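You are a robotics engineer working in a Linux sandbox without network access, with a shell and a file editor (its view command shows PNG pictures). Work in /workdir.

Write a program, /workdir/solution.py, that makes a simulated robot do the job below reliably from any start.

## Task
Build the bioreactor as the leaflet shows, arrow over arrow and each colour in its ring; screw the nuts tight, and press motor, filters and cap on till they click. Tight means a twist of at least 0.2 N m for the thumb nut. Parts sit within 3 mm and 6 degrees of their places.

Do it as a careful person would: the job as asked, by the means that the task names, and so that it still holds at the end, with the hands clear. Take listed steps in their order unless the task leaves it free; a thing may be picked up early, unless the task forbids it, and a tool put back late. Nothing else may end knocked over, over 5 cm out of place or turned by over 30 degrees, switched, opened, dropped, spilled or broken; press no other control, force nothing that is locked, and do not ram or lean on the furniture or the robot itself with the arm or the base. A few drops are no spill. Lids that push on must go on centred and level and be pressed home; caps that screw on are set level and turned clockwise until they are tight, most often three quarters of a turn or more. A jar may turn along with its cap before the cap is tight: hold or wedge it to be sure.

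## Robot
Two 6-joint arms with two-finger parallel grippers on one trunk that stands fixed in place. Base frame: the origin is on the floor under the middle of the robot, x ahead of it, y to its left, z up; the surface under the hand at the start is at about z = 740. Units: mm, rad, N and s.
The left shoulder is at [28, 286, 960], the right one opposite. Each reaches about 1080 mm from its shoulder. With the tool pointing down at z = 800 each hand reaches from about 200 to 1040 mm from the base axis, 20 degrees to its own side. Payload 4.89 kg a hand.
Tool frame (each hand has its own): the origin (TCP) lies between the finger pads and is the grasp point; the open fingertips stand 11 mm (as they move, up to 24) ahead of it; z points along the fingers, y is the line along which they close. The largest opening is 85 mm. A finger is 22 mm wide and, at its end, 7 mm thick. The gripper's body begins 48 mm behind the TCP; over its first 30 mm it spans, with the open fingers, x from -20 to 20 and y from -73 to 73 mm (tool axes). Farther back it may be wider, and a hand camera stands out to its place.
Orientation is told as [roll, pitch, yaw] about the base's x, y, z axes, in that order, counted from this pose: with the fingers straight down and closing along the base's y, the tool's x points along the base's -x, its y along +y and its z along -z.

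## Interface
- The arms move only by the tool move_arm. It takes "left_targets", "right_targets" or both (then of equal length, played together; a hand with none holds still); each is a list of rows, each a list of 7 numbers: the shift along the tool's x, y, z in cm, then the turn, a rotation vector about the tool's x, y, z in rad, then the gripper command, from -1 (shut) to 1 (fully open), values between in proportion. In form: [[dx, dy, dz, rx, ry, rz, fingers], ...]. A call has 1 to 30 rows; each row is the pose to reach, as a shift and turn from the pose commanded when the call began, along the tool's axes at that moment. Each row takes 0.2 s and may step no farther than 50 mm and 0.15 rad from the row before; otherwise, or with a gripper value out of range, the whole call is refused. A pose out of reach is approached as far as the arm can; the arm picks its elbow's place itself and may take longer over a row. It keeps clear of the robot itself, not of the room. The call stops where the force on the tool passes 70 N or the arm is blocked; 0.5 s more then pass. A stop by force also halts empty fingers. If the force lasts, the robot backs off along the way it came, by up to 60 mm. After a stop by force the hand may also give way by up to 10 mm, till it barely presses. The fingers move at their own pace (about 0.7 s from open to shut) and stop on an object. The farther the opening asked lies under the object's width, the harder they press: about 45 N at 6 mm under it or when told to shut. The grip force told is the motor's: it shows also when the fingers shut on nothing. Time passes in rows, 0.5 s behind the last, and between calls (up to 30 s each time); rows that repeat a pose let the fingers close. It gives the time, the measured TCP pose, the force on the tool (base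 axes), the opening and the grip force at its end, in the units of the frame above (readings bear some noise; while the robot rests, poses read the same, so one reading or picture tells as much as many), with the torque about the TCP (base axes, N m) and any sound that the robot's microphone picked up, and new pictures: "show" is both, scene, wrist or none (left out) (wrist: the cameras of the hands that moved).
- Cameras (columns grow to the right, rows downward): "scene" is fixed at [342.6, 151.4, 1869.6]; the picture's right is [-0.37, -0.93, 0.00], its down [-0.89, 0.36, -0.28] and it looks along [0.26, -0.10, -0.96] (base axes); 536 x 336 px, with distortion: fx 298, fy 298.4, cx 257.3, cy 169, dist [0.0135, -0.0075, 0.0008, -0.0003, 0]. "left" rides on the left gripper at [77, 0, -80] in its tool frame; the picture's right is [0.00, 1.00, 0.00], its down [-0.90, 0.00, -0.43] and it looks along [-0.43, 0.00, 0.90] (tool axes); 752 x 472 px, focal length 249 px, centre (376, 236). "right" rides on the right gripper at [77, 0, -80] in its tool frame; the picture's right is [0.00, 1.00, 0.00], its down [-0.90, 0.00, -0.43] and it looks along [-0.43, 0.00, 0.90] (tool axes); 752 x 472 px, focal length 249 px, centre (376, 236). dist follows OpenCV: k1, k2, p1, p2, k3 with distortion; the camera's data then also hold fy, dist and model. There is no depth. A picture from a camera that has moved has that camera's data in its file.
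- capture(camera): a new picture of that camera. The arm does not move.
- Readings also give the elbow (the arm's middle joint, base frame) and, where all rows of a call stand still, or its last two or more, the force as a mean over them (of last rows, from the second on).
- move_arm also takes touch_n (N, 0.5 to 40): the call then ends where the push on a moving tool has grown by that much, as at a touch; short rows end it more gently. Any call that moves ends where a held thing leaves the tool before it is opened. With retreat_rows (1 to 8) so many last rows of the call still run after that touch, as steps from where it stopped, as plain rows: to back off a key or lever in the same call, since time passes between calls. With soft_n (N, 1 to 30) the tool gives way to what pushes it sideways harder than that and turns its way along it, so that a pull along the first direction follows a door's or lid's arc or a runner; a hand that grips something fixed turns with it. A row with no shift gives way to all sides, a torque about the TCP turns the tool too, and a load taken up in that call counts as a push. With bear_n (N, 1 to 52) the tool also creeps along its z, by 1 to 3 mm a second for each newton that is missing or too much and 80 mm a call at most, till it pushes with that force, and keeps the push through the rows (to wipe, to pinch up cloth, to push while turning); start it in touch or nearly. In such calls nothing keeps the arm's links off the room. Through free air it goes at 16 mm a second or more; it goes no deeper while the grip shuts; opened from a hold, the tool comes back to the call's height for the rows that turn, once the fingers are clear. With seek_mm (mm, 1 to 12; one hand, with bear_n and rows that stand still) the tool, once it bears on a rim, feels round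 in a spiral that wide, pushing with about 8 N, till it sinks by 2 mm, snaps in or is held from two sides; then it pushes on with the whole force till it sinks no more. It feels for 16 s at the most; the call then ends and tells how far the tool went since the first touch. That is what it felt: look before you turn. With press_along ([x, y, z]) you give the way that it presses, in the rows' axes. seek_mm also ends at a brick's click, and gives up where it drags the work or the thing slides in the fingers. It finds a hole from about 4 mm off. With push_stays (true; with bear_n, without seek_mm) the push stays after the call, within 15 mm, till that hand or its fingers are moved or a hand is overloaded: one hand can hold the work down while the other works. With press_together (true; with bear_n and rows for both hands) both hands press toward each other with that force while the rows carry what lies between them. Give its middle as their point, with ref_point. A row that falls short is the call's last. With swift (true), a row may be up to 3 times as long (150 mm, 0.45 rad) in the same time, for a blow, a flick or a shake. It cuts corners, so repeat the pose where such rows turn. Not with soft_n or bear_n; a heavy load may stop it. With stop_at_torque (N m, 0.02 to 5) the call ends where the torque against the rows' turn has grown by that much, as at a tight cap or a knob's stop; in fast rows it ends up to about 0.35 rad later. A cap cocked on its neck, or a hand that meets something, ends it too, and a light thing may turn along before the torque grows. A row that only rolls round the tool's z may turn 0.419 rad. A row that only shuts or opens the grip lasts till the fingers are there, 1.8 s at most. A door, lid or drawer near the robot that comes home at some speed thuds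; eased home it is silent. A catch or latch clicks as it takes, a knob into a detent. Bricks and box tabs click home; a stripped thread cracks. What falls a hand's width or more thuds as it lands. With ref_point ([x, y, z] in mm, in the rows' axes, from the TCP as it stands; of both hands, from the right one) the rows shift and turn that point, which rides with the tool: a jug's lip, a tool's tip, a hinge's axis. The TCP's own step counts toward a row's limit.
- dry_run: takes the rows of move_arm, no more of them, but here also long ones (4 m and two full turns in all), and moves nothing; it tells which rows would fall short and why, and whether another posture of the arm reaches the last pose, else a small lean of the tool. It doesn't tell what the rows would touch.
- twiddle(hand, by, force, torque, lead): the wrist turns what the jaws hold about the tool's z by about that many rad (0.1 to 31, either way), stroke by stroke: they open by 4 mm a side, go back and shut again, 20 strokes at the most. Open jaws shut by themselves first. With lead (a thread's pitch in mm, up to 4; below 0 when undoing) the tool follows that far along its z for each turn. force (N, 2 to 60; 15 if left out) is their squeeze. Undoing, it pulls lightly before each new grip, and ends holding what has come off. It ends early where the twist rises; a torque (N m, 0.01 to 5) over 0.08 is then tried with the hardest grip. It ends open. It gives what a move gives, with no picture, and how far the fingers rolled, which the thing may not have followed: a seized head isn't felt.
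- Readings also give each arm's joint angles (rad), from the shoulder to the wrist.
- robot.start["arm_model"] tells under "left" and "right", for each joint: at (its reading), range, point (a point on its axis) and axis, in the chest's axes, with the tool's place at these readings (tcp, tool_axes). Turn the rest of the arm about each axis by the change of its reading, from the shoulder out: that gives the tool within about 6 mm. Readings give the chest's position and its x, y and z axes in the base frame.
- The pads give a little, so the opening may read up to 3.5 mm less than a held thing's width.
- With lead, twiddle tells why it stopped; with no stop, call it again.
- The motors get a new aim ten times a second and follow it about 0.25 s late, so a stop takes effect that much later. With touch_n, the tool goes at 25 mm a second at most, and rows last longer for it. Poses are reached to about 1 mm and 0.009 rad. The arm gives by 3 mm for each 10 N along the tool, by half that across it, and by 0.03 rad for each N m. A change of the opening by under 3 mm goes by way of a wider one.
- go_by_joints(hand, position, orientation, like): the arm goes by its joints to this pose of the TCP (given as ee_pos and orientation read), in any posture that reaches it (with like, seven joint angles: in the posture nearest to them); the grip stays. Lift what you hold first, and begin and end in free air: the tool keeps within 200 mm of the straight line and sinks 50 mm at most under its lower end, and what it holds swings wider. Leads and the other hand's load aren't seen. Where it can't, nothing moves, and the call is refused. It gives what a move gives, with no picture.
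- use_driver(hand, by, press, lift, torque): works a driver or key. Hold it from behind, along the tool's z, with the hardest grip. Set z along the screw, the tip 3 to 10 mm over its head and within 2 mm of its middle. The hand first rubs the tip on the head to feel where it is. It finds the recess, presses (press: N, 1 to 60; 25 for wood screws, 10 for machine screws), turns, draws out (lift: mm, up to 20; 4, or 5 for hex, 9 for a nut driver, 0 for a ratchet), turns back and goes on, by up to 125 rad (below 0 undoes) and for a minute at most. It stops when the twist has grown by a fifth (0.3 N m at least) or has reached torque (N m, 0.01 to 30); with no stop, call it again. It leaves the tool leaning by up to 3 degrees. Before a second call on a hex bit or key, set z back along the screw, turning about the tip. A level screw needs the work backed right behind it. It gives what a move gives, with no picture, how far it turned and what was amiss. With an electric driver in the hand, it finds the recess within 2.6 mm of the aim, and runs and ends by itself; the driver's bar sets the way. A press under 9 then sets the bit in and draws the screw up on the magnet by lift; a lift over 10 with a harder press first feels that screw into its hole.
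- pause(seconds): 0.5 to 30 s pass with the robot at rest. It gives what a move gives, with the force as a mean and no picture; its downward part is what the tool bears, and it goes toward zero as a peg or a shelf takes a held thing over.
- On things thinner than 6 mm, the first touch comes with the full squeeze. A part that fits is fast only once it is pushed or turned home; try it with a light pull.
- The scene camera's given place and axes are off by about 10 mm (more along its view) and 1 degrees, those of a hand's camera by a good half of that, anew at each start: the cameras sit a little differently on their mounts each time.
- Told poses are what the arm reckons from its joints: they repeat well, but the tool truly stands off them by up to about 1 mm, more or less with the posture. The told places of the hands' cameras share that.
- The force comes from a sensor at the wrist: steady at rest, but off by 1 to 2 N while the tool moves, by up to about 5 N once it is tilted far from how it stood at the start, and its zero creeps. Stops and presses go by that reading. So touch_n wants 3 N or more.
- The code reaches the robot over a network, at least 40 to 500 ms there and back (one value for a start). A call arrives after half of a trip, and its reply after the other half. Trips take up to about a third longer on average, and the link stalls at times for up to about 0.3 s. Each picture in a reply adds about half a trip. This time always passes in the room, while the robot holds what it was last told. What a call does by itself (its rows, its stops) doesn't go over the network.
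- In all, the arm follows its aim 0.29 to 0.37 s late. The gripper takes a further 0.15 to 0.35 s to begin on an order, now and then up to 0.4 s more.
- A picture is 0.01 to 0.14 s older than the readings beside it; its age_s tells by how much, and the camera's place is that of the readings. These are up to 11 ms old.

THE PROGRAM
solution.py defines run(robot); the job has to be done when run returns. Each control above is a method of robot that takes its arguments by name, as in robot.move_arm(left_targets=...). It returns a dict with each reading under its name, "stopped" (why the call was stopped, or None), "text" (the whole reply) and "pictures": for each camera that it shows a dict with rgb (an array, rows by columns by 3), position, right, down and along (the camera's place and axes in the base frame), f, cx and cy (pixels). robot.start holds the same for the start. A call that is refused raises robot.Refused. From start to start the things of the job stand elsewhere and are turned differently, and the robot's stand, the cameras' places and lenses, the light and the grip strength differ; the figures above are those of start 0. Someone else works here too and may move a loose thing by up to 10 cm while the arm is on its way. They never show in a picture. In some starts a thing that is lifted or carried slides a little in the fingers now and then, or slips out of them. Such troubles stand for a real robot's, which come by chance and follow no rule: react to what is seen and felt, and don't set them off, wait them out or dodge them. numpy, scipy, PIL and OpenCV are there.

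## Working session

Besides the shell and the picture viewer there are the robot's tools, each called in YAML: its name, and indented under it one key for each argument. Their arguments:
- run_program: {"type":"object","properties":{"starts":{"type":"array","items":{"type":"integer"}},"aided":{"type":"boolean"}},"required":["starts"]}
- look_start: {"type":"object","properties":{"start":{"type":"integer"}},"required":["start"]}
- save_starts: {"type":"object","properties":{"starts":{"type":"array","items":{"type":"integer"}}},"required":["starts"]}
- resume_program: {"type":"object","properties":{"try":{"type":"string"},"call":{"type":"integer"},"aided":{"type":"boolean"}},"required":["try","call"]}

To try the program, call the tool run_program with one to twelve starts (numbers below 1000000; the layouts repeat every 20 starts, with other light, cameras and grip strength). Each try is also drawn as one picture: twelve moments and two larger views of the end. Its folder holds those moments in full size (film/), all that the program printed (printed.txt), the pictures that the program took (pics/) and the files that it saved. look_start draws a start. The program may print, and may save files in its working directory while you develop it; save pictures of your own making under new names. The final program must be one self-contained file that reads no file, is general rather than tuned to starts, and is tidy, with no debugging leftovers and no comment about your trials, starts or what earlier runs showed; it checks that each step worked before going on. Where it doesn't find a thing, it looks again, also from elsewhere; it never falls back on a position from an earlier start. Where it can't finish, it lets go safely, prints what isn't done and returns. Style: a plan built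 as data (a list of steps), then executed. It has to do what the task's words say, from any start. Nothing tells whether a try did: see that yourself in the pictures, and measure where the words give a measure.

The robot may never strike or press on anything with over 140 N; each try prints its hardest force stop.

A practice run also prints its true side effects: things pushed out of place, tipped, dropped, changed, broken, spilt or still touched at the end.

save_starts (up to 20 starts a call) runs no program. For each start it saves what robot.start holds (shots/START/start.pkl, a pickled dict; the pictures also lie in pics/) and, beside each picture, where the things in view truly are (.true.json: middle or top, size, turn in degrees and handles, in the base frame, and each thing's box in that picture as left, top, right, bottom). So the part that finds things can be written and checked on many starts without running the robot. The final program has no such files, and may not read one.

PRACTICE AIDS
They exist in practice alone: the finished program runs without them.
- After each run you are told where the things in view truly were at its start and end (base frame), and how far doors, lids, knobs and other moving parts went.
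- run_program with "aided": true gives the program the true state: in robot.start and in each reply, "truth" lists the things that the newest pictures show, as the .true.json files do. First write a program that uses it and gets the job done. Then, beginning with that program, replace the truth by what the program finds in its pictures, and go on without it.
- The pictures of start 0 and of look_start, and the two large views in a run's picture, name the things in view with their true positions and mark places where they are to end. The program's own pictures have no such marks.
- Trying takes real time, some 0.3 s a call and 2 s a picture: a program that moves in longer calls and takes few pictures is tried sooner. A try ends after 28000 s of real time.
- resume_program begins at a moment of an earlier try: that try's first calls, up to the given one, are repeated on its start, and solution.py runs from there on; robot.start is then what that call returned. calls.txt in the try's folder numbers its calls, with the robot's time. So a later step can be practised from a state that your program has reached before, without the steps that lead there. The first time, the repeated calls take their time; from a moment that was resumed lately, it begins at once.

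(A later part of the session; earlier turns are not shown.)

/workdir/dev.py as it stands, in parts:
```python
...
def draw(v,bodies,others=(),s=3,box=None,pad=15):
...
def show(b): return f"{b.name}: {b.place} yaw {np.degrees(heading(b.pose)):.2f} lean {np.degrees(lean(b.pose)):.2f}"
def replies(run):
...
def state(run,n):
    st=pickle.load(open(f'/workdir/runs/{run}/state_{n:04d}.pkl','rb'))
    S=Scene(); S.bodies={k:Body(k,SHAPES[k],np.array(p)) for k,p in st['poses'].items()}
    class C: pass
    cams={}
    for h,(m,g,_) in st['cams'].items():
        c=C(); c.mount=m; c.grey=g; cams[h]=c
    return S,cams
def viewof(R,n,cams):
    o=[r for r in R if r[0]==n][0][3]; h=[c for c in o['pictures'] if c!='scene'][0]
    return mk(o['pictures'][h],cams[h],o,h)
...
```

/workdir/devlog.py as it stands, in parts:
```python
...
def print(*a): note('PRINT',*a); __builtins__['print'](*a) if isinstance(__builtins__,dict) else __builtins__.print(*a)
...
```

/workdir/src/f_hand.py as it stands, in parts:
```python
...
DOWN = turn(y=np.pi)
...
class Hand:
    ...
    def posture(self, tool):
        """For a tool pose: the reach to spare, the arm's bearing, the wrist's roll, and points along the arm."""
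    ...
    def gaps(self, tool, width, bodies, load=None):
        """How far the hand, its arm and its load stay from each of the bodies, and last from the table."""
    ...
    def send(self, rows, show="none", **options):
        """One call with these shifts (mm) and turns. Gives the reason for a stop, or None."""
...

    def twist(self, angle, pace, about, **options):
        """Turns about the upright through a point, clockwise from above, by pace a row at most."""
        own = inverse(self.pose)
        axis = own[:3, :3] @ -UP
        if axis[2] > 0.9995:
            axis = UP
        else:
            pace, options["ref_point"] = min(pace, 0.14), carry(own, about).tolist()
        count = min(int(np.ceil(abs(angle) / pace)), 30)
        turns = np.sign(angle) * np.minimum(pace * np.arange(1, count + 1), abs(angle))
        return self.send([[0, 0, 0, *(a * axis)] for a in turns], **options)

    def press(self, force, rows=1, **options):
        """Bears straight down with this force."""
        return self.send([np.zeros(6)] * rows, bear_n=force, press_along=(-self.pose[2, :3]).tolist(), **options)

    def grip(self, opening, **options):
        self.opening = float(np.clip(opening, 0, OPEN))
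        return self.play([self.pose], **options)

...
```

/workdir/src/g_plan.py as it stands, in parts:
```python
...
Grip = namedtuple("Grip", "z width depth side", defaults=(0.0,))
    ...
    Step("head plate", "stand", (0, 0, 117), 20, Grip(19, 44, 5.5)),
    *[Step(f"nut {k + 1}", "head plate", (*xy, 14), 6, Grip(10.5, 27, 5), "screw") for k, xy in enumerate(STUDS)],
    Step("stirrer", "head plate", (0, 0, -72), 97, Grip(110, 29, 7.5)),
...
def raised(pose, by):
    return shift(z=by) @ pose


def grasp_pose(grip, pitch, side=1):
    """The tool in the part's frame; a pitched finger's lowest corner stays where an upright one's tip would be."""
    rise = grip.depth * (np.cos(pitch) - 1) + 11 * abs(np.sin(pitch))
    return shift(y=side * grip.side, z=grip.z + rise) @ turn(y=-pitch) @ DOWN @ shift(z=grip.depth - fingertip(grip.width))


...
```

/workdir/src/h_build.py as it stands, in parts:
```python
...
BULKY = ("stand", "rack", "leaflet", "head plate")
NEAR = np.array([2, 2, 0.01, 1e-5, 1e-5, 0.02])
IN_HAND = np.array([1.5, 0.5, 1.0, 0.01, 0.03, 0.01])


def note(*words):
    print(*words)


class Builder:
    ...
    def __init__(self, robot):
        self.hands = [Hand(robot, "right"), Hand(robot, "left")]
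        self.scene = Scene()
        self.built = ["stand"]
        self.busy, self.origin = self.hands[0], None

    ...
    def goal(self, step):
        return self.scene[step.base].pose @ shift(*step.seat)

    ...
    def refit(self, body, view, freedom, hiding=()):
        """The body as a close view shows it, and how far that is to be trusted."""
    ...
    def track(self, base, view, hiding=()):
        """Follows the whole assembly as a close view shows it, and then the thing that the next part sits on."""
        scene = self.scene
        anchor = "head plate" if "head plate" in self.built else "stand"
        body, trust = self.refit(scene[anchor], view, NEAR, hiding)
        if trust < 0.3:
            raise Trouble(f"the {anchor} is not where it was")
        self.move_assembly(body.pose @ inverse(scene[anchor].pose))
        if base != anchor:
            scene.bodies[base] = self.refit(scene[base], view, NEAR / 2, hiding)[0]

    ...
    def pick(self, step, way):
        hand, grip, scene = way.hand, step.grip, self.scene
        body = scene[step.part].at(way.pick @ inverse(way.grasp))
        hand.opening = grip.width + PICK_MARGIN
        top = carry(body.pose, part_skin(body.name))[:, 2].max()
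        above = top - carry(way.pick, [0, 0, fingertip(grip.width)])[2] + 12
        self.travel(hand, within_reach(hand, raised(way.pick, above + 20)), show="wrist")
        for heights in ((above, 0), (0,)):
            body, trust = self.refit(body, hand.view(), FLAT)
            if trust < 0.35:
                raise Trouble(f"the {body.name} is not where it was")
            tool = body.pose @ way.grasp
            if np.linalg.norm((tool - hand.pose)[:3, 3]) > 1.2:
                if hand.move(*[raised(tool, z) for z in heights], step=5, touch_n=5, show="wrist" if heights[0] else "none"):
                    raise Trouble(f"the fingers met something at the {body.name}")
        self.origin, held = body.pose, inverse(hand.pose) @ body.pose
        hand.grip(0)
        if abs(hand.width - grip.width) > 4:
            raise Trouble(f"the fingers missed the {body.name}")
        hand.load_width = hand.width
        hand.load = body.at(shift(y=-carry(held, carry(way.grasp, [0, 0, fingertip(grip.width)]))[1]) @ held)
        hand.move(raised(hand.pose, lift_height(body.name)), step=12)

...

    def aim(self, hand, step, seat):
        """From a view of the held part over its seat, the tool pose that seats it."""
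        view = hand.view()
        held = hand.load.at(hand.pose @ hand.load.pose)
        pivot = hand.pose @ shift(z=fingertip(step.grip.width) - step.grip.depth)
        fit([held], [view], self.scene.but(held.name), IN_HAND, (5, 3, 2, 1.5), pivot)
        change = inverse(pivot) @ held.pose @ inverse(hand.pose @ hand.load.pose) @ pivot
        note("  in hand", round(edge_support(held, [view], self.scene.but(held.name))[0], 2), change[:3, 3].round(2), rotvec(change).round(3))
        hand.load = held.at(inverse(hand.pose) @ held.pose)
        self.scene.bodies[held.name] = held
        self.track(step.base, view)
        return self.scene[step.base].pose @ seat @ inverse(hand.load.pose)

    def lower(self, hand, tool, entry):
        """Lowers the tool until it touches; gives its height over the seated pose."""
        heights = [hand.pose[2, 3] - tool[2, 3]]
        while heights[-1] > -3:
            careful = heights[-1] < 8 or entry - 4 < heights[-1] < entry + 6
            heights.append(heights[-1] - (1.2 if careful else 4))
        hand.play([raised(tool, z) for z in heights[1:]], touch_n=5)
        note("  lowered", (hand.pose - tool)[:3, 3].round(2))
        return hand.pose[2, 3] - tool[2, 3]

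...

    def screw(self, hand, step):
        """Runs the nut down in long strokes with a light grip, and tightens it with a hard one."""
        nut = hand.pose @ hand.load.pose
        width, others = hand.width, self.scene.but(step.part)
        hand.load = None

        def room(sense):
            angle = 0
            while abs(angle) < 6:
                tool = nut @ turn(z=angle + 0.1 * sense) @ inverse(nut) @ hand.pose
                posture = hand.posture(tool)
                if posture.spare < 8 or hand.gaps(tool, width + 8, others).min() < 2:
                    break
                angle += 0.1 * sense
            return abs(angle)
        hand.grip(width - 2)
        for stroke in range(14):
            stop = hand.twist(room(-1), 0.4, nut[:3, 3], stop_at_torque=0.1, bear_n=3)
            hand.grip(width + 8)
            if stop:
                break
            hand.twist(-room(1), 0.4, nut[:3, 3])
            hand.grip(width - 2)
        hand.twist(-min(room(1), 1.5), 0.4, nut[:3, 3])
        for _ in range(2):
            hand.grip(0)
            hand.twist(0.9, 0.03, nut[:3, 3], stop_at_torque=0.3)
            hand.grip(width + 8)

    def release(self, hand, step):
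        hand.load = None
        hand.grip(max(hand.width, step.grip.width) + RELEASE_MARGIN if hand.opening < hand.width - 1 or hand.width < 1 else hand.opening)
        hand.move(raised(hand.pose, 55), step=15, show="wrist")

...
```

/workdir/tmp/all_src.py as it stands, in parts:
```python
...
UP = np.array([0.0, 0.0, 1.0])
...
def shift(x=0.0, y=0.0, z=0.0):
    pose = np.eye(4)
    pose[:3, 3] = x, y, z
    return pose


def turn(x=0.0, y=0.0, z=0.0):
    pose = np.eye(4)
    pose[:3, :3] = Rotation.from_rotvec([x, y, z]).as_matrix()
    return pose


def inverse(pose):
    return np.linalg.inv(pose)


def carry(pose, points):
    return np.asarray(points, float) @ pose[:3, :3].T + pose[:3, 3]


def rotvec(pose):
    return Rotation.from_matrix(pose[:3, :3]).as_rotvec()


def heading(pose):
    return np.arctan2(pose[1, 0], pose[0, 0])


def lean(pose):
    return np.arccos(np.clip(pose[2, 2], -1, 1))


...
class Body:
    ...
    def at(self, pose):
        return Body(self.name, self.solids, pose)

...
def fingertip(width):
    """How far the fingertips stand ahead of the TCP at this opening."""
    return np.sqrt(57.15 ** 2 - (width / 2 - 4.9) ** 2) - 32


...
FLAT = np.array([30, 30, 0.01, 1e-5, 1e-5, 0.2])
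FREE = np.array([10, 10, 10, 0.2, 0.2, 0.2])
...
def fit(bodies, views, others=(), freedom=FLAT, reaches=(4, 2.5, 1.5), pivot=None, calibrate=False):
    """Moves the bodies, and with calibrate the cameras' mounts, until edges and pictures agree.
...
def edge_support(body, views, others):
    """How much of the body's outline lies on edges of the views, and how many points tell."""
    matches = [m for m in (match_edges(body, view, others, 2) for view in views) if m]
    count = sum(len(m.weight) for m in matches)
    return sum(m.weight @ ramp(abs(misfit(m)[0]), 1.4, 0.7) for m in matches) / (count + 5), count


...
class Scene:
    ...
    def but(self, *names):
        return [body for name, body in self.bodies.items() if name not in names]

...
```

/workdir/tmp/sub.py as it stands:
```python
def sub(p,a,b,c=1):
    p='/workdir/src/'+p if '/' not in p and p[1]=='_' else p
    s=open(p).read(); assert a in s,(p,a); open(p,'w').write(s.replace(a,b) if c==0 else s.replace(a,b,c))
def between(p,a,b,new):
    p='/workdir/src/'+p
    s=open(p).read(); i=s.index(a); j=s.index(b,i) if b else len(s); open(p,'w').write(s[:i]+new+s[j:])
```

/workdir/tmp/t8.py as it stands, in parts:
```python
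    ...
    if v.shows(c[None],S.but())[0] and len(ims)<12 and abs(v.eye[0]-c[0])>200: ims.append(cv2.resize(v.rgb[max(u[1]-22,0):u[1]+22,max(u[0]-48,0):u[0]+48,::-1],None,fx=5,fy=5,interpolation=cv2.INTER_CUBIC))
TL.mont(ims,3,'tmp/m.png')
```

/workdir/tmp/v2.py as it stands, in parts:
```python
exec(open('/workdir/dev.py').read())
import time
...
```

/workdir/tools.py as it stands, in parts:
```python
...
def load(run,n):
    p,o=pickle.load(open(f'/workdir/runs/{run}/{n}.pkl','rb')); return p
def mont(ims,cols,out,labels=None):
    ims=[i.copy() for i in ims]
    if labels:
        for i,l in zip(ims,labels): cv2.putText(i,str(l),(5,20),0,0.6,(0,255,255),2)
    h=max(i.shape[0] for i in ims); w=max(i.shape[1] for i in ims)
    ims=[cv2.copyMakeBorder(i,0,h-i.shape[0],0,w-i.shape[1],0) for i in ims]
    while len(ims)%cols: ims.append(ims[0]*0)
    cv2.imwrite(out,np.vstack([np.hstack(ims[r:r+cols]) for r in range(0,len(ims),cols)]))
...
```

```bash
cd /workdir && python3 - <<'EOF'
exec(open('tmp/sub.py').read())
between('f_hand.py','    def twist(','    def press(','''    def twist(self, angle, pace, about, start=None, **options):
        """Goes to a start pose close by, then turns clockwise about the upright through a point, by pace a row."""
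        own = inverse(self.pose)
        lead = np.zeros(3) if start is None else carry(own, start)
        axis = own[:3, :3] @ -UP
        if axis[2] > 0.9995:
            axis = UP
        else:
            pace, options["ref_point"] = min(pace, 0.14), carry(own, about).tolist()
        count = min(int(np.ceil(abs(angle) / pace)), 29)
        turns = np.sign(angle) * np.minimum(pace * np.arange(start is None, count + 1), abs(angle))
        return self.send([[*lead, *(a * axis)] for a in turns], **options)

''')
sub('h_build.py','''NEAR = np.array([2, 2, 0.01, 1e-5, 1e-5, 0.02])
IN_HAND = np.array([1.5, 0.5, 1.0, 0.01, 0.03, 0.01])
''','''NEAR = np.array([2, 2, 0.01, 1e-5, 1e-5, 0.02])
CLOSE = np.array([3, 3, 0.15, 1e-5, 1e-5, 0.03])
IN_HAND = np.array([3, 0.5, 3, 0.02, 0.1, 0.02])
''')
sub('h_build.py','self.refit(scene[anchor], view, NEAR, hiding)','self.refit(scene[anchor], view, CLOSE, hiding)')
sub('h_build.py','body, trust = self.refit(body, hand.view(), FLAT)','view = hand.view()\n            body, trust = self.refit(body, view, CLOSE)')
sub('h_build.py','''        self.origin, held = body.pose, inverse(hand.pose) @ body.pose
''','''        self.origin, held = body.pose, inverse(hand.pose) @ body.pose
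        self.bias = inverse(body.pose) @ self.as_held(body, view, grip, [(0, 0, 0), (0, 2, 0), (0, -2, 0)])[1]
''')
sub('h_build.py','self.busy, self.origin = self.hands[0], None','self.busy, self.origin, self.bias = self.hands[0], None, None')
between('h_build.py','    def aim(','    def lower(','''    def as_held(self, body, view, grip, slides):
        """The best fit of a part between the fingers, begun from each slide (x, z, swing), with its support."""
        pivot = view.hand.pose @ shift(z=fingertip(grip.width) - grip.depth)
        others, fits = self.scene.but(body.name), []
        for x, z, swing in slides:
            slid = body.at(pivot @ shift(x, 0, z) @ turn(y=swing) @ inverse(pivot) @ body.pose)
            fit([slid], [view], others, IN_HAND, (5, 3, 2, 1.5), pivot)
            fits.append((edge_support(slid, [view], others)[0], slid.pose))
        return max(fits, key=lambda entry: entry[0])

    def aim(self, hand, step, seat):
        """From a view of the held part over its seat, the tool pose that seats it."""
        view = hand.view()
        held = hand.load.at(hand.pose @ hand.load.pose @ self.bias)
        unmoved = edge_support(held, [view], self.scene.but(held.name))[0]
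        support, pose = self.as_held(held, view, step.grip, product((0, -3, 3), (0, 3, 6, 9), (0, -0.1, 0.1)))
        pivot = hand.pose @ shift(z=fingertip(step.grip.width) - step.grip.depth)
        change = inverse(pivot) @ pose @ inverse(held.pose) @ pivot
        note("  in hand", round(unmoved, 2), round(support, 2), change[:3, 3].round(2), rotvec(change).round(3))
        if support > unmoved + 0.12:
            hand.load = held.at(inverse(hand.pose) @ pose @ inverse(self.bias))
        self.scene.bodies[held.name] = held.at(hand.pose @ hand.load.pose)
        self.track(step.base, view)
        return self.scene[step.base].pose @ seat @ inverse(hand.load.pose)

''')
between('h_build.py','    def screw(','    def release(','''    def screw(self, hand, step):
        """Runs the nut down in long strokes with a light grip, and tightens it with a hard one."""
        nut = (hand.pose @ hand.load.pose)[:3, 3]
        width, others = hand.width, self.scene.but(step.part)
        height = (self.goal(step) @ shift(z=4 - step.entry) @ grasp_pose(step.grip, lean(hand.pose @ DOWN)))[2, 3]
        hand.load = None

        def room(sense):
            start = raised(hand.pose, height - hand.pose[2, 3])
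            for angle in np.arange(0.1, 6.05, 0.1):
                tool = shift(*nut) @ turn(z=-sense * angle) @ shift(*-nut) @ start
                if hand.posture(tool).spare < 8 or hand.gaps(tool, width + 8, others).min() < 1.5:
                    break
            return angle - 0.1

        def regrip(most, opening):
            start = np.r_[hand.pose[:2, 3], height]
            hand.grip(width + 8)
            hand.twist(-min(room(-1), most), 0.4, nut, start)
            hand.grip(opening)

        hand.grip(width - 2)
        turned = 0.0
        while turned < 60 and not hand.twist(room(1) + 0.05, 0.4, nut, stop_at_torque=0.1, bear_n=3):
            regrip(6, width - 2)
            turned += max(room(1), 1)
        note("  turned", turned)
        for _ in range(2):
            regrip(1.2, 0)
            hand.twist(0.8, 0.03, nut, stop_at_torque=0.3)

''')
sub('g_plan.py','Grip(10.5, 27, 5), "screw")','Grip(10.5, 27, 6), "screw")')
EOF
python3 mk.py resume=011_start0:83 until="nut 2"
```

```text
(no output)
```

resume_program:
  try: "011_start0"
  call: 83

```text
start 0: the program ran to its end; ended at 558 s after 93 calls; force stops 0; side effects: none; picture: runs/012_start0/film.png
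truly, at the start (base frame, mm): bioreactor stand middle [707.0, -42.0, 809.0], turned 12.0 degrees; base bottle middle [532.0, -232.0, 776.0], turned 20.0 degrees; antifoam bottle middle [661.0, -438.0, 776.0], turned 104.0 degrees; glucose bottle middle [696.0, -542.0, 776.0], turned 49.0 degrees; culture vessel middle [558.0, 380.0, 785.0], turned 147.0 degrees; vessel gasket middle [582.0, 165.0, 746.0], turned -102.0 degrees; head plate middle [759.0, 352.0, 753.0], turned -86.0 degrees; acidity probe middle [760.0, -240.0, 827.0], turned -89.0 degrees; oxygen probe middle [761.0, -290.0, 827.0], turned -89.0 degrees; temperature probe middle [762.0, -340.0, 827.0], turned -89.0 degrees; gas sparger middle [763.0, -390.0, 820.0], turned -89.0 degrees; sampling pipe middle [811.0, -389.0, 826.0], turned -89.0 degrees; exhaust condenser middle [810.0, -334.0, 869.0], turned -89.0 degrees; stirrer shaft middle [498.0, -301.0, 804.0], turned 167.0 degrees; thumb nut middle [473.0, 236.0, 748.0], turned 176.0 degrees; thumb nut middle [488.0, -86.0, 748.0], turned -98.0 degrees
truly, at the end (base frame, mm): bioreactor stand middle [707.0, -42.0, 809.0], turned 12.0 degrees; base bottle middle [811.0, -70.0, 800.0], turned -62.0 degrees; antifoam bottle middle [801.0, -23.0, 800.0], turned 149.0 degrees; glucose bottle middle [791.0, 24.0, 800.0], turned 159.0 degrees; culture vessel middle [678.0, -51.0, 809.0], turned 100.0 degrees; vessel gasket middle [677.0, -51.0, 853.0], turned -120.0 degrees; head plate middle [677.0, -50.0, 872.0], turned 12.0 degrees; gas sparger middle [763.0, -390.0, 820.0], turned -89.0 degrees; sampling pipe middle [811.0, -389.0, 826.0], turned -89.0 degrees; stirrer shaft middle [498.0, -301.0, 804.0], turned 167.0 degrees; thumb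 nut middle [663.0, 20.0, 872.0], turned 37.0 degrees; thumb nut middle [488.0, -86.0, 748.0], turned -98.0 degrees; thumb nut middle [508.0, 10.0, 748.0], turned -113.0 degrees; stirrer motor middle [743.0, 108.0, 766.0], turned 76.0 degrees; inlet filter middle [573.0, -344.0, 756.0], turned 171.0 degrees; exhaust filter middle [641.0, -193.0, 756.0], turned 135.0 degrees
head plate: the head plate is not where it was
nut 1: the nut 1 is not where it was
```

```bash
cd /workdir && cat > lg <<'EOF'
#!/bin/bash
# lg RUN [from-pattern]  : compact log
python3 - "$@" <<'PY'
import sys,re
L=open(f'/workdir/runs/{sys.argv[1]}/calls.log').read().split('\n')
a=sys.argv[2] if len(sys.argv)>2 else ''; b=sys.argv[3] if len(sys.argv)>3 else None
i=next((k for k,l in enumerate(L) if a in l),0); j=next((k for k,l in enumerate(L) if k>i and b and b in l),len(L))
for l in L[i:j]:
    if 'w=85.' in l and 'STOP' not in l: continue
    if '>> confirm' in l and float(re.search(r' (\d\.\d+) ',l).group(1))>0.45: continue
    l=l.replace('stopped in row ','').replace('the force on the tool changed by as much as was asked','touch').replace('show=wrist ','P ').replace('np.float64','')
    l=re.sub(r'\((left|right) hand\): ','',l); l=re.sub(r'press_along=\[[^]]*\] ','',l); l=re.sub(r' +',' ',l)
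    l=re.sub(r'T=\[[^,]*,[^,]*,([^]]*)\]',r'Tz=\1',l)
    print(l[:290])
PY
EOF
chmod +x lg; ./lg 012_start0
```

```text
 >> STATE 83 head plate cpu 0 wall 0
 >> step head plate left 1.0 pitch 0
#84 l P n=21 [-46.21,-25.27,19.86,0,0,1.24,0.32] -> t=276.6 p=[746.8,278.4,821.9] o=[0.004,-0.005,-0.18] F=[0.2,1.1,-0.1] Tz=0.01 w=55.9 g=0.0
 >> refit head plate 0.0 [-0.01 0. -0. ] 0.0
 >> PRINT head plate: the head plate is not where it was
#85 l n=1 [0,0,0,0,0,0,0.32] -> t=277.6 p=[746.7,278.4,822.1] o=[0.004,-0.007,-0.18] F=[0.2,0.3,0.0] Tz=0.01 w=55.9 g=0.1
#86 l P n=6 [-0.04,0.02,-5.5,0,0,0,0.32] -> t=279.5 p=[746.9,279.1,877.1] o=[0.003,-0.006,-0.18] F=[-0.6,0.1,-0.8] Tz=-0.02 w=56.4 g=0.1
 >> STATE 86 survey cpu 1 wall 9
#87 r P n=1 [0,0,0,0,0,0,1.0] -> t=280.5 p=[440.1,-560.5,1060.5] o=[-0.007,0.004,-0.182] F=[0.3,-0.5,-0.5] Tz=0.03 w=84.8 g=0.0
#89 r P n=12 [-0.8,39.86,1.77,-0.01,0,-0.18,1.0] -> t=288.5 p=[518.1,-169.8,1040.9] o=[0.0,0.002,0.003] F=[0.6,-0.4,0.1] Tz=0.01 w=84.8 g=0.0
#90 r P n=14 [-26.18,-2.1,-1.96,0,0,-1.39,1.0] -> t=292.1 p=[779.7,-189.2,1059.8] o=[-0.002,-0.004,1.401] F=[0.1,-0.5,-0.3] Tz=0.03 w=84.8 g=0.0
#91 r P n=12 [17.63,-10.15,2.93,0,0,-1.22,1.0] -> t=295.5 p=[849.7,-380.2,1030.8] o=[0.001,-0.004,2.616] F=[0.5,-0.1,0.0] Tz=0.05 w=84.8 g=0.1
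#92 r P n=23 [-2.67,7.3,-0.9,0.01,0,2.62,1.0] -> t=300.9 p=[790.3,-430.1,1039.7] o=[-0.002,-0.005,0.002] F=[0.7,0.1,0.4] Tz=0.02 w=84.8 g=0.0
#93 r P n=15 [17.0,15.04,-0.15,0,0.01,1.57,1.0] -> t=304.8 p=[620.5,-279.3,1040.0] o=[-0.002,0.0,-1.572] F=[0.7,-0.5,0.3] Tz=0.02 w=84.8 g=0.0
#94 r P n=13 [-20.08,-10.03,0.02,0,0,-1.31,1.0] -> t=308.2 p=[519.1,-479.8,1040.6] o=[-0.005,-0.004,-0.263] F=[0.3,-0.3,-0.2] Tz=0.02 w=84.8 g=0.1
#95 r n=7 [5.55,-9.81,-1.91,-0.01,0,-0.09,1.0] -> t=310.4 p=[440.2,-560.1,1059.9] o=[0.005,0.0,-0.173] F=[0.6,-0.1,0.2] Tz=0.05 w=84.8 g=0.1
 >> confirm sparger 0.45 [-0.2 0.3 0. ]
 >> confirm head plate 0.0 [-0.1 0. -0. ]
 >> locate head plate [(0.79), 0.0] [677.8 -49.8 857. ] 0
 >> STATE 100 head plate cpu 5 wall 71
 >> step head plate right 0.6 pitch 0
#102 r P n=20 [-14.62,54.3,12.61,0,0,-0.56,0.32] -> t=338.9 p=[677.6,-50.3,935.1] o=[0.002,0.007,0.381] F=[0.6,-0.7,0.5] Tz=0.03 w=55.9 g=0.1
 >> refit head plate 0.73 [ 0.03 -0.22 -0.08] -0.0018
#103 r P touch_n=5 n=9 [-0.06,0.01,4.21,0,-0.01,0,0.32] -> t=341.5 p=[678.0,-49.9,893.2] o=[-0.003,0.0,0.39] F=[0.3,-0.7,0.3] Tz=0.04 w=55.9 g=0.0
 >> refit head plate 0.68 [-0.04 -0.21 -0.15] -0.0015
#104 r n=1 [0,0,0,0,0,0,-1.0] -> t=343.9 p=[678.0,-50.1,893.3] o=[-0.003,-0.002,0.39] F=[0.4,-0.4,0.2] Tz=0.03 w=43.2 g=44.2
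#105 r n=3 [0,-0.01,-2.5,0,0,0,-1.0] -> t=345.2 p=[677.9,-49.9,918.1] o=[-0.003,0.0,0.39] F=[0.5,-0.6,-4.6] Tz=0.0 w=43.2 g=45.2
#106 r P n=5 [-0.11,0.03,-1.13,0,0,0,-1.0] -> t=347.0 p=[679.2,-49.2,929.8] o=[-0.003,-0.002,0.39] F=[0.4,-0.9,-3.4] Tz=0.05 w=43.2 g=44.7
 >> in hand 0.71 0.69 [0.06 0.01 0.21] [-0. 0.006 -0. ]
 >> refit stand 0.76 [ 0.45 1.27 -0. ] 0.0012
#107 r P n=2 [-0.05,0.12,0.94,0,0,0,-1.0] -> t=349.5 p=[678.9,-48.3,920.5] o=[-0.003,0.0,0.39] F=[0.4,-0.5,-3.8] Tz=0.02 w=43.2 g=44.3
 >> in hand 0.72 0.7 [0.02 0.01 0.27] [0. 0.005 0. ]
 >> refit stand 0.74 [-0.09 -0.29 0. ] -0.0004
#108 r touch_n=5 n=19 [-0.03,0.01,3.12,0,0,0,-1.0] -> t=353.1 p=[679.1,-48.6,910.4] o=[-0.004,0.0,0.399] F=[0.3,-1.0,-4.3] Tz=0.02 w=43.2 g=43.8 STOP=9 touch
 >> lowered [-0.07 -0.4 17.05]
#109 r bear_n=8 seek_mm=3 n=1 [0,0,0,0,0,0,-1.0] -> t=357.0 p=[678.3,-48.7,893.2] o=[0.0,-0.007,0.424] F=[0.5,-0.7,-1.6] Tz=0.06 w=42.9 g=42.9 STOP=1 it sank and bears again, or is held from two sides ['the right tool went since the first touch: [-0.9, -0.2, -6.4]']
 >> sought [-0.87 -0.5 -0.15]
#110 r n=1 [0,0,0,0,0,0,0.18] -> t=358.3 p=[678.3,-48.7,893.3] o=[0.0,-0.007,0.424] F=[0.8,-0.5,0.3] Tz=0.05 w=50.8 g=0.0
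#111 r P n=6 [-0.04,0,-5.5,0,0,0,0.18] -> t=360.2 p=[677.9,-49.0,948.2] o=[0.0,-0.007,0.424] F=[0.3,-0.7,-0.4] Tz=0.02 w=50.8 g=0.1
 >> refit stand 0.62 [-0.17 -0.28 -0. ] 0.0004
 >> refit head plate 0.74 [-1. -0.46 -0. ] -0.0007
 >> STATE 111 nut 1 cpu 9 wall 136
 >> step nut 1 right 2.7 pitch 0
#112 r P n=16 [6.99,34.4,13.52,0,0.01,-0.45,-0.08] -> t=365.1 p=[474.3,236.4,811.5] o=[-0.002,0.0,0.876] F=[0.2,-0.3,0.4] Tz=0.03 w=39.7 g=0.1
 >> refit nut 1 0.81 [-1.17 -0.11 -0.01] 0.8727
#113 r P touch_n=5 n=9 [0.15,0.14,4.25,0,0,0,-0.08] -> t=367.7 p=[472.6,236.3,769.1] o=[-0.002,0.0,0.876] F=[0.7,-0.6,0.6] Tz=0.04 w=39.7 g=0.1
 >> refit nut 1 0.02 [-0.63 -0.9 -0.01] 0.8727
 >> PRINT nut 1: the nut 1 is not where it was
#114 r n=1 [0,0,0,0,0,0,-0.08] -> t=368.7 p=[472.7,236.4,769.4] o=[-0.002,0.0,0.876] F=[0.7,-0.5,0.6] Tz=0.04 w=39.7 g=0.1
#115 r P n=6 [0,-0.01,-5.5,0,0,0,-0.08] -> t=370.6 p=[472.5,235.7,824.6] o=[-0.002,0.0,0.876] F=[0.0,-0.4,-0.4] Tz=0.02 w=39.7 g=0.0
 >> STATE 115 survey cpu 10 wall 153
 >> confirm sparger 0.44 [ 0.3 -0.5 0. ]
 >> confirm nut 1 0.01 [-0.2 0.2 0. ]
 >> locate sparger [(0.26), (0.59)] [ 763.4 -389.9 764. ] 0
 >> locate nut 1 [(0.12), (0.83)] [532.9 161.9 740. ] 0
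 >> STATE 128 nut 1 cpu 14 wall 219
 >> step nut 1 right 2.7 pitch 0
#130 r P n=27 [3.15,72.71,24.71,0,0,-0.87,-0.08] -> t=428.0 p=[531.9,162.7,813.0] o=[0.002,0.0,0.7] F=[0.4,-0.4,0.1] Tz=0.06 w=39.2 g=0.0
 >> refit nut 1 0.81 [-0.72 0.15 -0.01] 0.6981
#131 r P touch_n=5 n=10 [0.02,-0.08,4.4,0,0,0,-0.08] -> t=430.8 p=[532.4,161.3,769.3] o=[0.002,0.0,0.7] F=[0.2,-0.3,0.4] Tz=0.02 w=39.2 g=0.1
 >> refit nut 1 0.6 [-0.48 0.24 -0.01] 0.6981
#132 r n=1 [0,0,0,0,0,0,-1.0] -> t=432.2 p=[532.4,161.3,769.2] o=[0.002,0.0,0.7] F=[0.1,-0.1,0.5] Tz=0.04 w=26.5 g=44.7
#133 r n=3 [0,0,-2.5,0,0,0,-1.0] -> t=433.5 p=[532.5,161.2,793.9] o=[0.002,0.0,0.7] F=[0.4,-0.5,-0.5] Tz=0.02 w=26.5 g=45.0
#134 r P n=14 [-0.81,-19.14,-12.88,0,0,0.14,-1.0] -> t=437.1 p=[661.9,20.0,922.8] o=[-0.004,0.002,0.56] F=[0.5,-0.4,0.2] Tz=0.02 w=26.5 g=44.7
 >> in hand 0.69 0.68 [-0.74 0.07 0.72] [ 0. -0.011 -0. ]
 >> refit head plate 0.76 [-0.24 0.82 -0.12] -0.0002
#135 r P n=2 [-0.05,0.05,0.96,-0.01,0,0,-1.0] -> t=438.8 p=[661.5,21.0,913.1] o=[0.004,-0.005,0.56] F=[0.3,-0.5,0.6] Tz=0.04 w=26.5 g=45.3
 >> in hand 0.68 0.68 [-0.74 0.06 0.72] [-0. -0.013 -0. ]
 >> refit head plate 0.74 [ 0.07 0.06 -0.07] -0.0006
#136 r touch_n=5 n=11 [-0.03,-0.06,1.6,0,0.01,0,-1.0] -> t=442.1 p=[662.4,20.4,899.7] o=[0.003,0.007,0.562] F=[0.5,-0.8,0.6] Tz=0.08 w=26.5 g=45.5 STOP=11 touch
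 >> lowered [ 0.29 -0.33 -0.41]
#137 r n=1 [0,0,0,0,0,0,-0.42] -> t=443.6 p=[662.4,20.4,899.6] o=[0.003,0.007,0.562] F=[0.7,-0.8,0.6] Tz=0.08 w=26.5 g=7.8
#138 r stop_at_torque=0.1 bear_n=3 n=8 [0,0,0,0,0,3.05,-0.42] -> t=446.2 p=[662.7,20.6,899.2] o=[-0.002,0.0,-2.491] F=[4.2,2.0,2.1] Tz=0.08 w=26.5 g=7.1
#139 r n=1 [0,0,0,0,0,0,-0.19] -> t=448.0 p=[662.7,20.6,899.1] o=[0.0,0.0,-2.492] F=[0.3,-0.4,0.4] Tz=0.04 w=34.8 g=0.0
#140 r n=16 [0,0,0.12,0,0,-5.8,-0.19] -> t=452.0 p=[661.9,20.7,897.1] o=[-0.002,-0.006,-2.964] F=[0.1,-0.6,0.3] Tz=0.04 w=34.8 g=0.1
#141 r n=1 [0,0,0,0,0,0,-0.42] -> t=454.2 p=[661.9,20.6,897.0] o=[0.0,-0.005,-2.971] F=[0.4,-0.4,0.4] Tz=-0.01 w=25.9 g=9.1
#142 r stop_at_torque=0.1 bear_n=3 n=15 [0,0,0,0,0,5.75,-0.42] -> t=461.8 p=[662.0,20.2,895.8] o=[-0.002,0.0,-2.442] F=[0.4,-0.9,3.9] Tz=0.04 w=25.9 g=9.3
#143 r n=1 [0,0,0,0,0,0,-0.19] -> t=463.1 p=[661.8,20.3,895.4] o=[-0.009,-0.003,-2.435] F=[0.3,-0.6,0.2] Tz=0.03 w=34.8 g=0.0
#144 r n=16 [0.01,0.02,-0.25,0,0,-5.8,-0.19] -> t=467.1 p=[662.2,20.5,898.1] o=[-0.004,-0.007,-2.92] F=[0.2,-0.1,0.3] Tz=0.03 w=34.8 g=0.2
#145 r n=1 [0,0,0,0,0,0,-0.42] -> t=468.4 p=[662.2,20.5,898.1] o=[-0.004,-0.007,-2.922] F=[0.2,-0.2,0.5] Tz=0.0 w=26.5 g=12.4
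#146 r stop_at_torque=0.1 bear_n=3 n=15 [0,0,0,0,0,5.85,-0.42] -> t=474.6 p=[662.4,20.2,896.7] o=[-0.004,0.0,-2.486] F=[0.2,-0.8,1.1] Tz=0.04 w=25.9 g=11.6
#147 r n=1 [0,0,0,0,0,0,-0.19] -> t=476.0 p=[662.4,20.2,896.7] o=[-0.004,-0.002,-2.486] F=[0.7,-0.6,0.6] Tz=0.02 w=34.8 g=0.0
#148 r n=16 [0,0,-0.12,0,0,-5.8,-0.19] -> t=480.0 p=[662.2,20.5,897.7] o=[-0.003,-0.007,-2.966] F=[0.5,-0.3,0.3] Tz=0.03 w=34.8 g=0.0
#149 r n=1 [0,0,0,0,0,0,-0.42] -> t=481.5 p=[662.3,20.4,897.8] o=[-0.002,-0.007,-2.966] F=[0.3,-0.4,0.4] Tz=0.01 w=26.5 g=12.7
#150 r stop_at_torque=0.1 bear_n=3 n=15 [0,0,0,0,0,5.75,-0.42] -> t=488.2 p=[662.3,20.3,896.8] o=[-0.002,0.002,-2.438] F=[0.4,-0.1,3.4] Tz=0.04 w=25.9 g=11.5
#151 r n=1 [0,0,0,0,0,0,-0.19] -> t=489.5 p=[662.2,20.3,896.5] o=[-0.002,0.002,-2.438] F=[0.2,-0.4,0.2] Tz=0.01 w=34.8 g=0.0
#152 r n=16 [0.01,0.01,-0.14,0,0,-5.8,-0.19] -> t=493.5 p=[662.2,20.7,897.4] o=[-0.002,-0.004,-2.915] F=[0.5,-0.5,0.1] Tz=0.02 w=34.8 g=0.0
#153 r n=1 [0,0,0,0,0,0,-0.42] -> t=495.0 p=[662.2,20.6,897.4] o=[0.0,-0.004,-2.915] F=[0.4,-0.3,0.0] Tz=0.01 w=26.5 g=12.3
#154 r stop_at_torque=0.1 bear_n=3 n=15 [0,0,0,0,0,5.85,-0.42] -> t=501.2 p=[662.3,20.4,896.3] o=[-0.005,0.002,-2.491] F=[0.7,-0.5,3.4] Tz=0.05 w=25.9 g=11.2
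#155 r n=1 [0,0,0,0,0,0,-0.19] -> t=502.5 p=[662.3,20.3,895.2] o=[-0.005,0.002,-2.482] F=[0.4,-0.6,0.2] Tz=0.01 w=34.8 g=0.0
#156 r n=16 [0.01,-0.01,-0.27,0,0,-5.8,-0.19] -> t=506.5 p=[662.4,20.5,898.3] o=[-0.002,-0.007,-2.962] F=[0.1,-0.4,0.3] Tz=0.03 w=34.8 g=0.0
#157 r n=1 [0,0,0,0,0,0,-0.42] -> t=508.1 p=[662.4,20.5,898.3] o=[-0.003,-0.007,-2.964] F=[0.7,-1.0,0.4] Tz=0.0 w=26.5 g=12.3
#158 r stop_at_torque=0.1 bear_n=3 n=15 [0,0,0,0,0,5.75,-0.42] -> t=514.2 p=[662.5,20.6,897.0] o=[-0.003,-0.005,-2.433] F=[0.1,-0.5,3.2] Tz=0.04 w=25.9 g=11.1
#159 r n=1 [0,0,0,0,0,0,-0.19] -> t=515.6 p=[662.4,20.2,895.9] o=[-0.003,-0.005,-2.435] F=[0.3,0.0,0.2] Tz=0.01 w=34.8 g=0.0
#160 r n=16 [0.03,-0.02,-0.2,0,0,-5.8,-0.19] -> t=519.6 p=[662.5,21.2,898.2] o=[0.0,-0.007,-2.916] F=[0.6,-0.4,0.2] Tz=0.03 w=34.8 g=0.0
#161 r n=1 [0,0,0,0,0,0,-0.42] -> t=521.1 p=[662.7,20.7,898.3] o=[0.002,-0.006,-2.918] F=[0.6,-1.1,0.1] Tz=0.02 w=26.5 g=12.1
#162 r stop_at_torque=0.1 bear_n=3 n=15 [0,0,0,0,0,5.85,-0.42] -> t=526.3 p=[662.6,20.4,897.3] o=[-0.005,0.0,-2.485] F=[0.7,-0.3,3.2] Tz=0.08 w=25.9 g=11.4
#163 r n=1 [0,0,0,0,0,0,-0.19] -> t=527.6 p=[662.7,20.8,896.3] o=[-0.005,0.0,-2.487] F=[0.3,-0.3,0.5] Tz=0.02 w=34.8 g=0.0
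#164 r n=16 [-0.03,0.02,-0.16,0,0,-5.8,-0.19] -> t=531.7 p=[662.5,21.1,898.0] o=[-0.004,-0.007,-2.965] F=[0.4,-0.7,0.4] Tz=0.03 w=34.8 g=0.0
#165 r n=1 [0,0,0,0,0,0,-0.42] -> t=533.0 p=[662.6,20.9,898.1] o=[-0.004,-0.007,-2.967] F=[0.6,-0.7,0.3] Tz=0.01 w=26.5 g=12.0
#166 r stop_at_torque=0.1 bear_n=3 n=15 [0,0,0,0,0,5.75,-0.42] -> t=534.6 p=[662.9,20.8,897.8] o=[0.001,-0.005,2.499] F=[0.6,-0.3,1.0] Tz=-0.04 w=25.9 g=11.5 STOP=3 the torque grew by the amount asked
 >> turned 40.2
#167 r n=1 [0,0,0,0,0,0,-0.19] -> t=536.0 p=[662.9,20.8,897.8] o=[0.002,-0.005,2.503] F=[0.5,-0.1,0.5] Tz=0.03 w=34.8 g=0.0
#168 r n=3 [0,0,-0.01,0,0,-0.8,-0.19] -> t=537.3 p=[662.9,20.8,897.9] o=[0.002,-0.005,-2.979] F=[0.6,-0.6,0.4] Tz=0.03 w=34.8 g=0.0
#169 r n=1 [0,0,0,0,0,0,-1.0] -> t=538.6 p=[662.8,21.0,898.0] o=[0.002,-0.005,-2.979] F=[0.3,0.6,0.7] Tz=0.03 w=26.7 g=44.6
#170 r stop_at_torque=0.3 n=27 [0,0,0,0,0,0.8,-1.0] -> t=544.7 p=[662.8,20.8,897.9] o=[0.0,-0.005,2.505] F=[0.6,-0.6,0.6] Tz=0.09 w=26.7 g=44.9
#171 r n=1 [0,0,0,0,0,0,-0.19] -> t=546.0 p=[662.8,20.8,897.8] o=[0.0,-0.005,2.505] F=[0.4,-0.5,0.2] Tz=0.02 w=34.8 g=0.2
#172 r n=3 [0,0,-0.01,0,0,-0.8,-0.19] -> t=547.4 p=[662.8,20.8,897.9] o=[0.0,-0.005,-2.977] F=[0.4,-0.1,0.1] Tz=0.04 w=34.8 g=0.1
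#173 r n=1 [0,0,0,0,0,0,-1.0] -> t=548.9 p=[662.8,20.9,897.9] o=[-0.002,-0.005,-2.979] F=[0.4,0.2,0.2] Tz=0.07 w=25.9 g=44.6
#174 r stop_at_torque=0.3 n=27 [0,0,0,0,0,0.8,-1.0] -> t=555.0 p=[662.7,20.8,897.8] o=[-0.002,-0.005,2.508] F=[0.9,0.0,0.2] Tz=0.14 w=25.9 g=44.6
#175 r n=1 [0,0,0,0,0,0,-0.22] -> t=556.3 p=[662.7,20.8,897.8] o=[-0.002,-0.005,2.506] F=[0.6,-0.3,0.3] Tz=0.03 w=33.2 g=0.0
#176 r P n=6 [-0.03,-0.01,-5.5,0,0,0,-0.22] -> t=558.2 p=[662.9,20.5,952.5] o=[-0.002,-0.004,2.506] F=[0.3,-0.4,-0.2] Tz=0.02 w=33.2 g=0.0
 >> refit head plate 0.64 [-1.19 -0.12 0.05] -0.0027
 >> refit nut 1 0.87 [ 1.18 -0.24 -0. ] -0.0
 >> STATE 176 nut 2 cpu 19 wall 558
 >> END wall 558
```

```bash
cd /workdir && head -3 runs/012_start0/calls.txt; tail -2 runs/012_start0/calls.txt; head -3 runs/011_start0/calls.txt; sed -n '66,71p;83,85p' runs/011_start0/calls.txt; sed -n '66,71p;83,85p' runs/012_start0/calls.txt; cat > tmp/v1.py <<'EOF'
exec(open('/workdir/dev.py').read())
R=replies('012_start0'); S,cams=state('012_start0',176)
v=viewof(R,176,cams); P=S['head plate']
ims=[draw(v,[P,S['nut 1']],S.but(),s=2.2,box=(200,100,560,400))]
fit([P],[v],S.but('head plate'),FREE/3,(6,5,3,2,1.5)); print(show(P),edge_support(P,[v],S.but('head plate')),rotvec(turn(z=-heading(P.pose))@P.pose))
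ims+=[draw(v,[P,S['nut 1']],S.but(),s=2.2,box=(200,100,560,400))]
TL.mont(ims,2,'tmp/m.png')
EOF
python3 tmp/v1.py
```

```text
1 3.4 s move_arm
2 5.5 s move_arm
3 9.1 s move_arm
175 556.3 s move_arm
176 558.2 s move_arm
1 3.4 s move_arm
2 5.5 s move_arm
3 9.1 s move_arm
66 213.7 s move_arm
67 215.0 s move_arm
68 218.7 s move_arm
69 220.5 s move_arm
70 222.5 s move_arm
71 227.1 s move_arm
83 269.7 s move_arm
84 277.2 s move_arm
85 279.8 s move_arm
66 213.7 s move_arm
67 215.0 s move_arm
68 220.3 s move_arm
69 222.1 s move_arm
70 223.7 s move_arm
71 228.3 s move_arm
83 271.1 s move_arm
84 276.6 s move_arm
85 277.6 s move_arm
head plate: [676.66 -49.66 858.04] yaw 12.06 lean 1.79 (np.float64(0.7798823357403677), 770) [-0.03 -0.   -0.  ]
```

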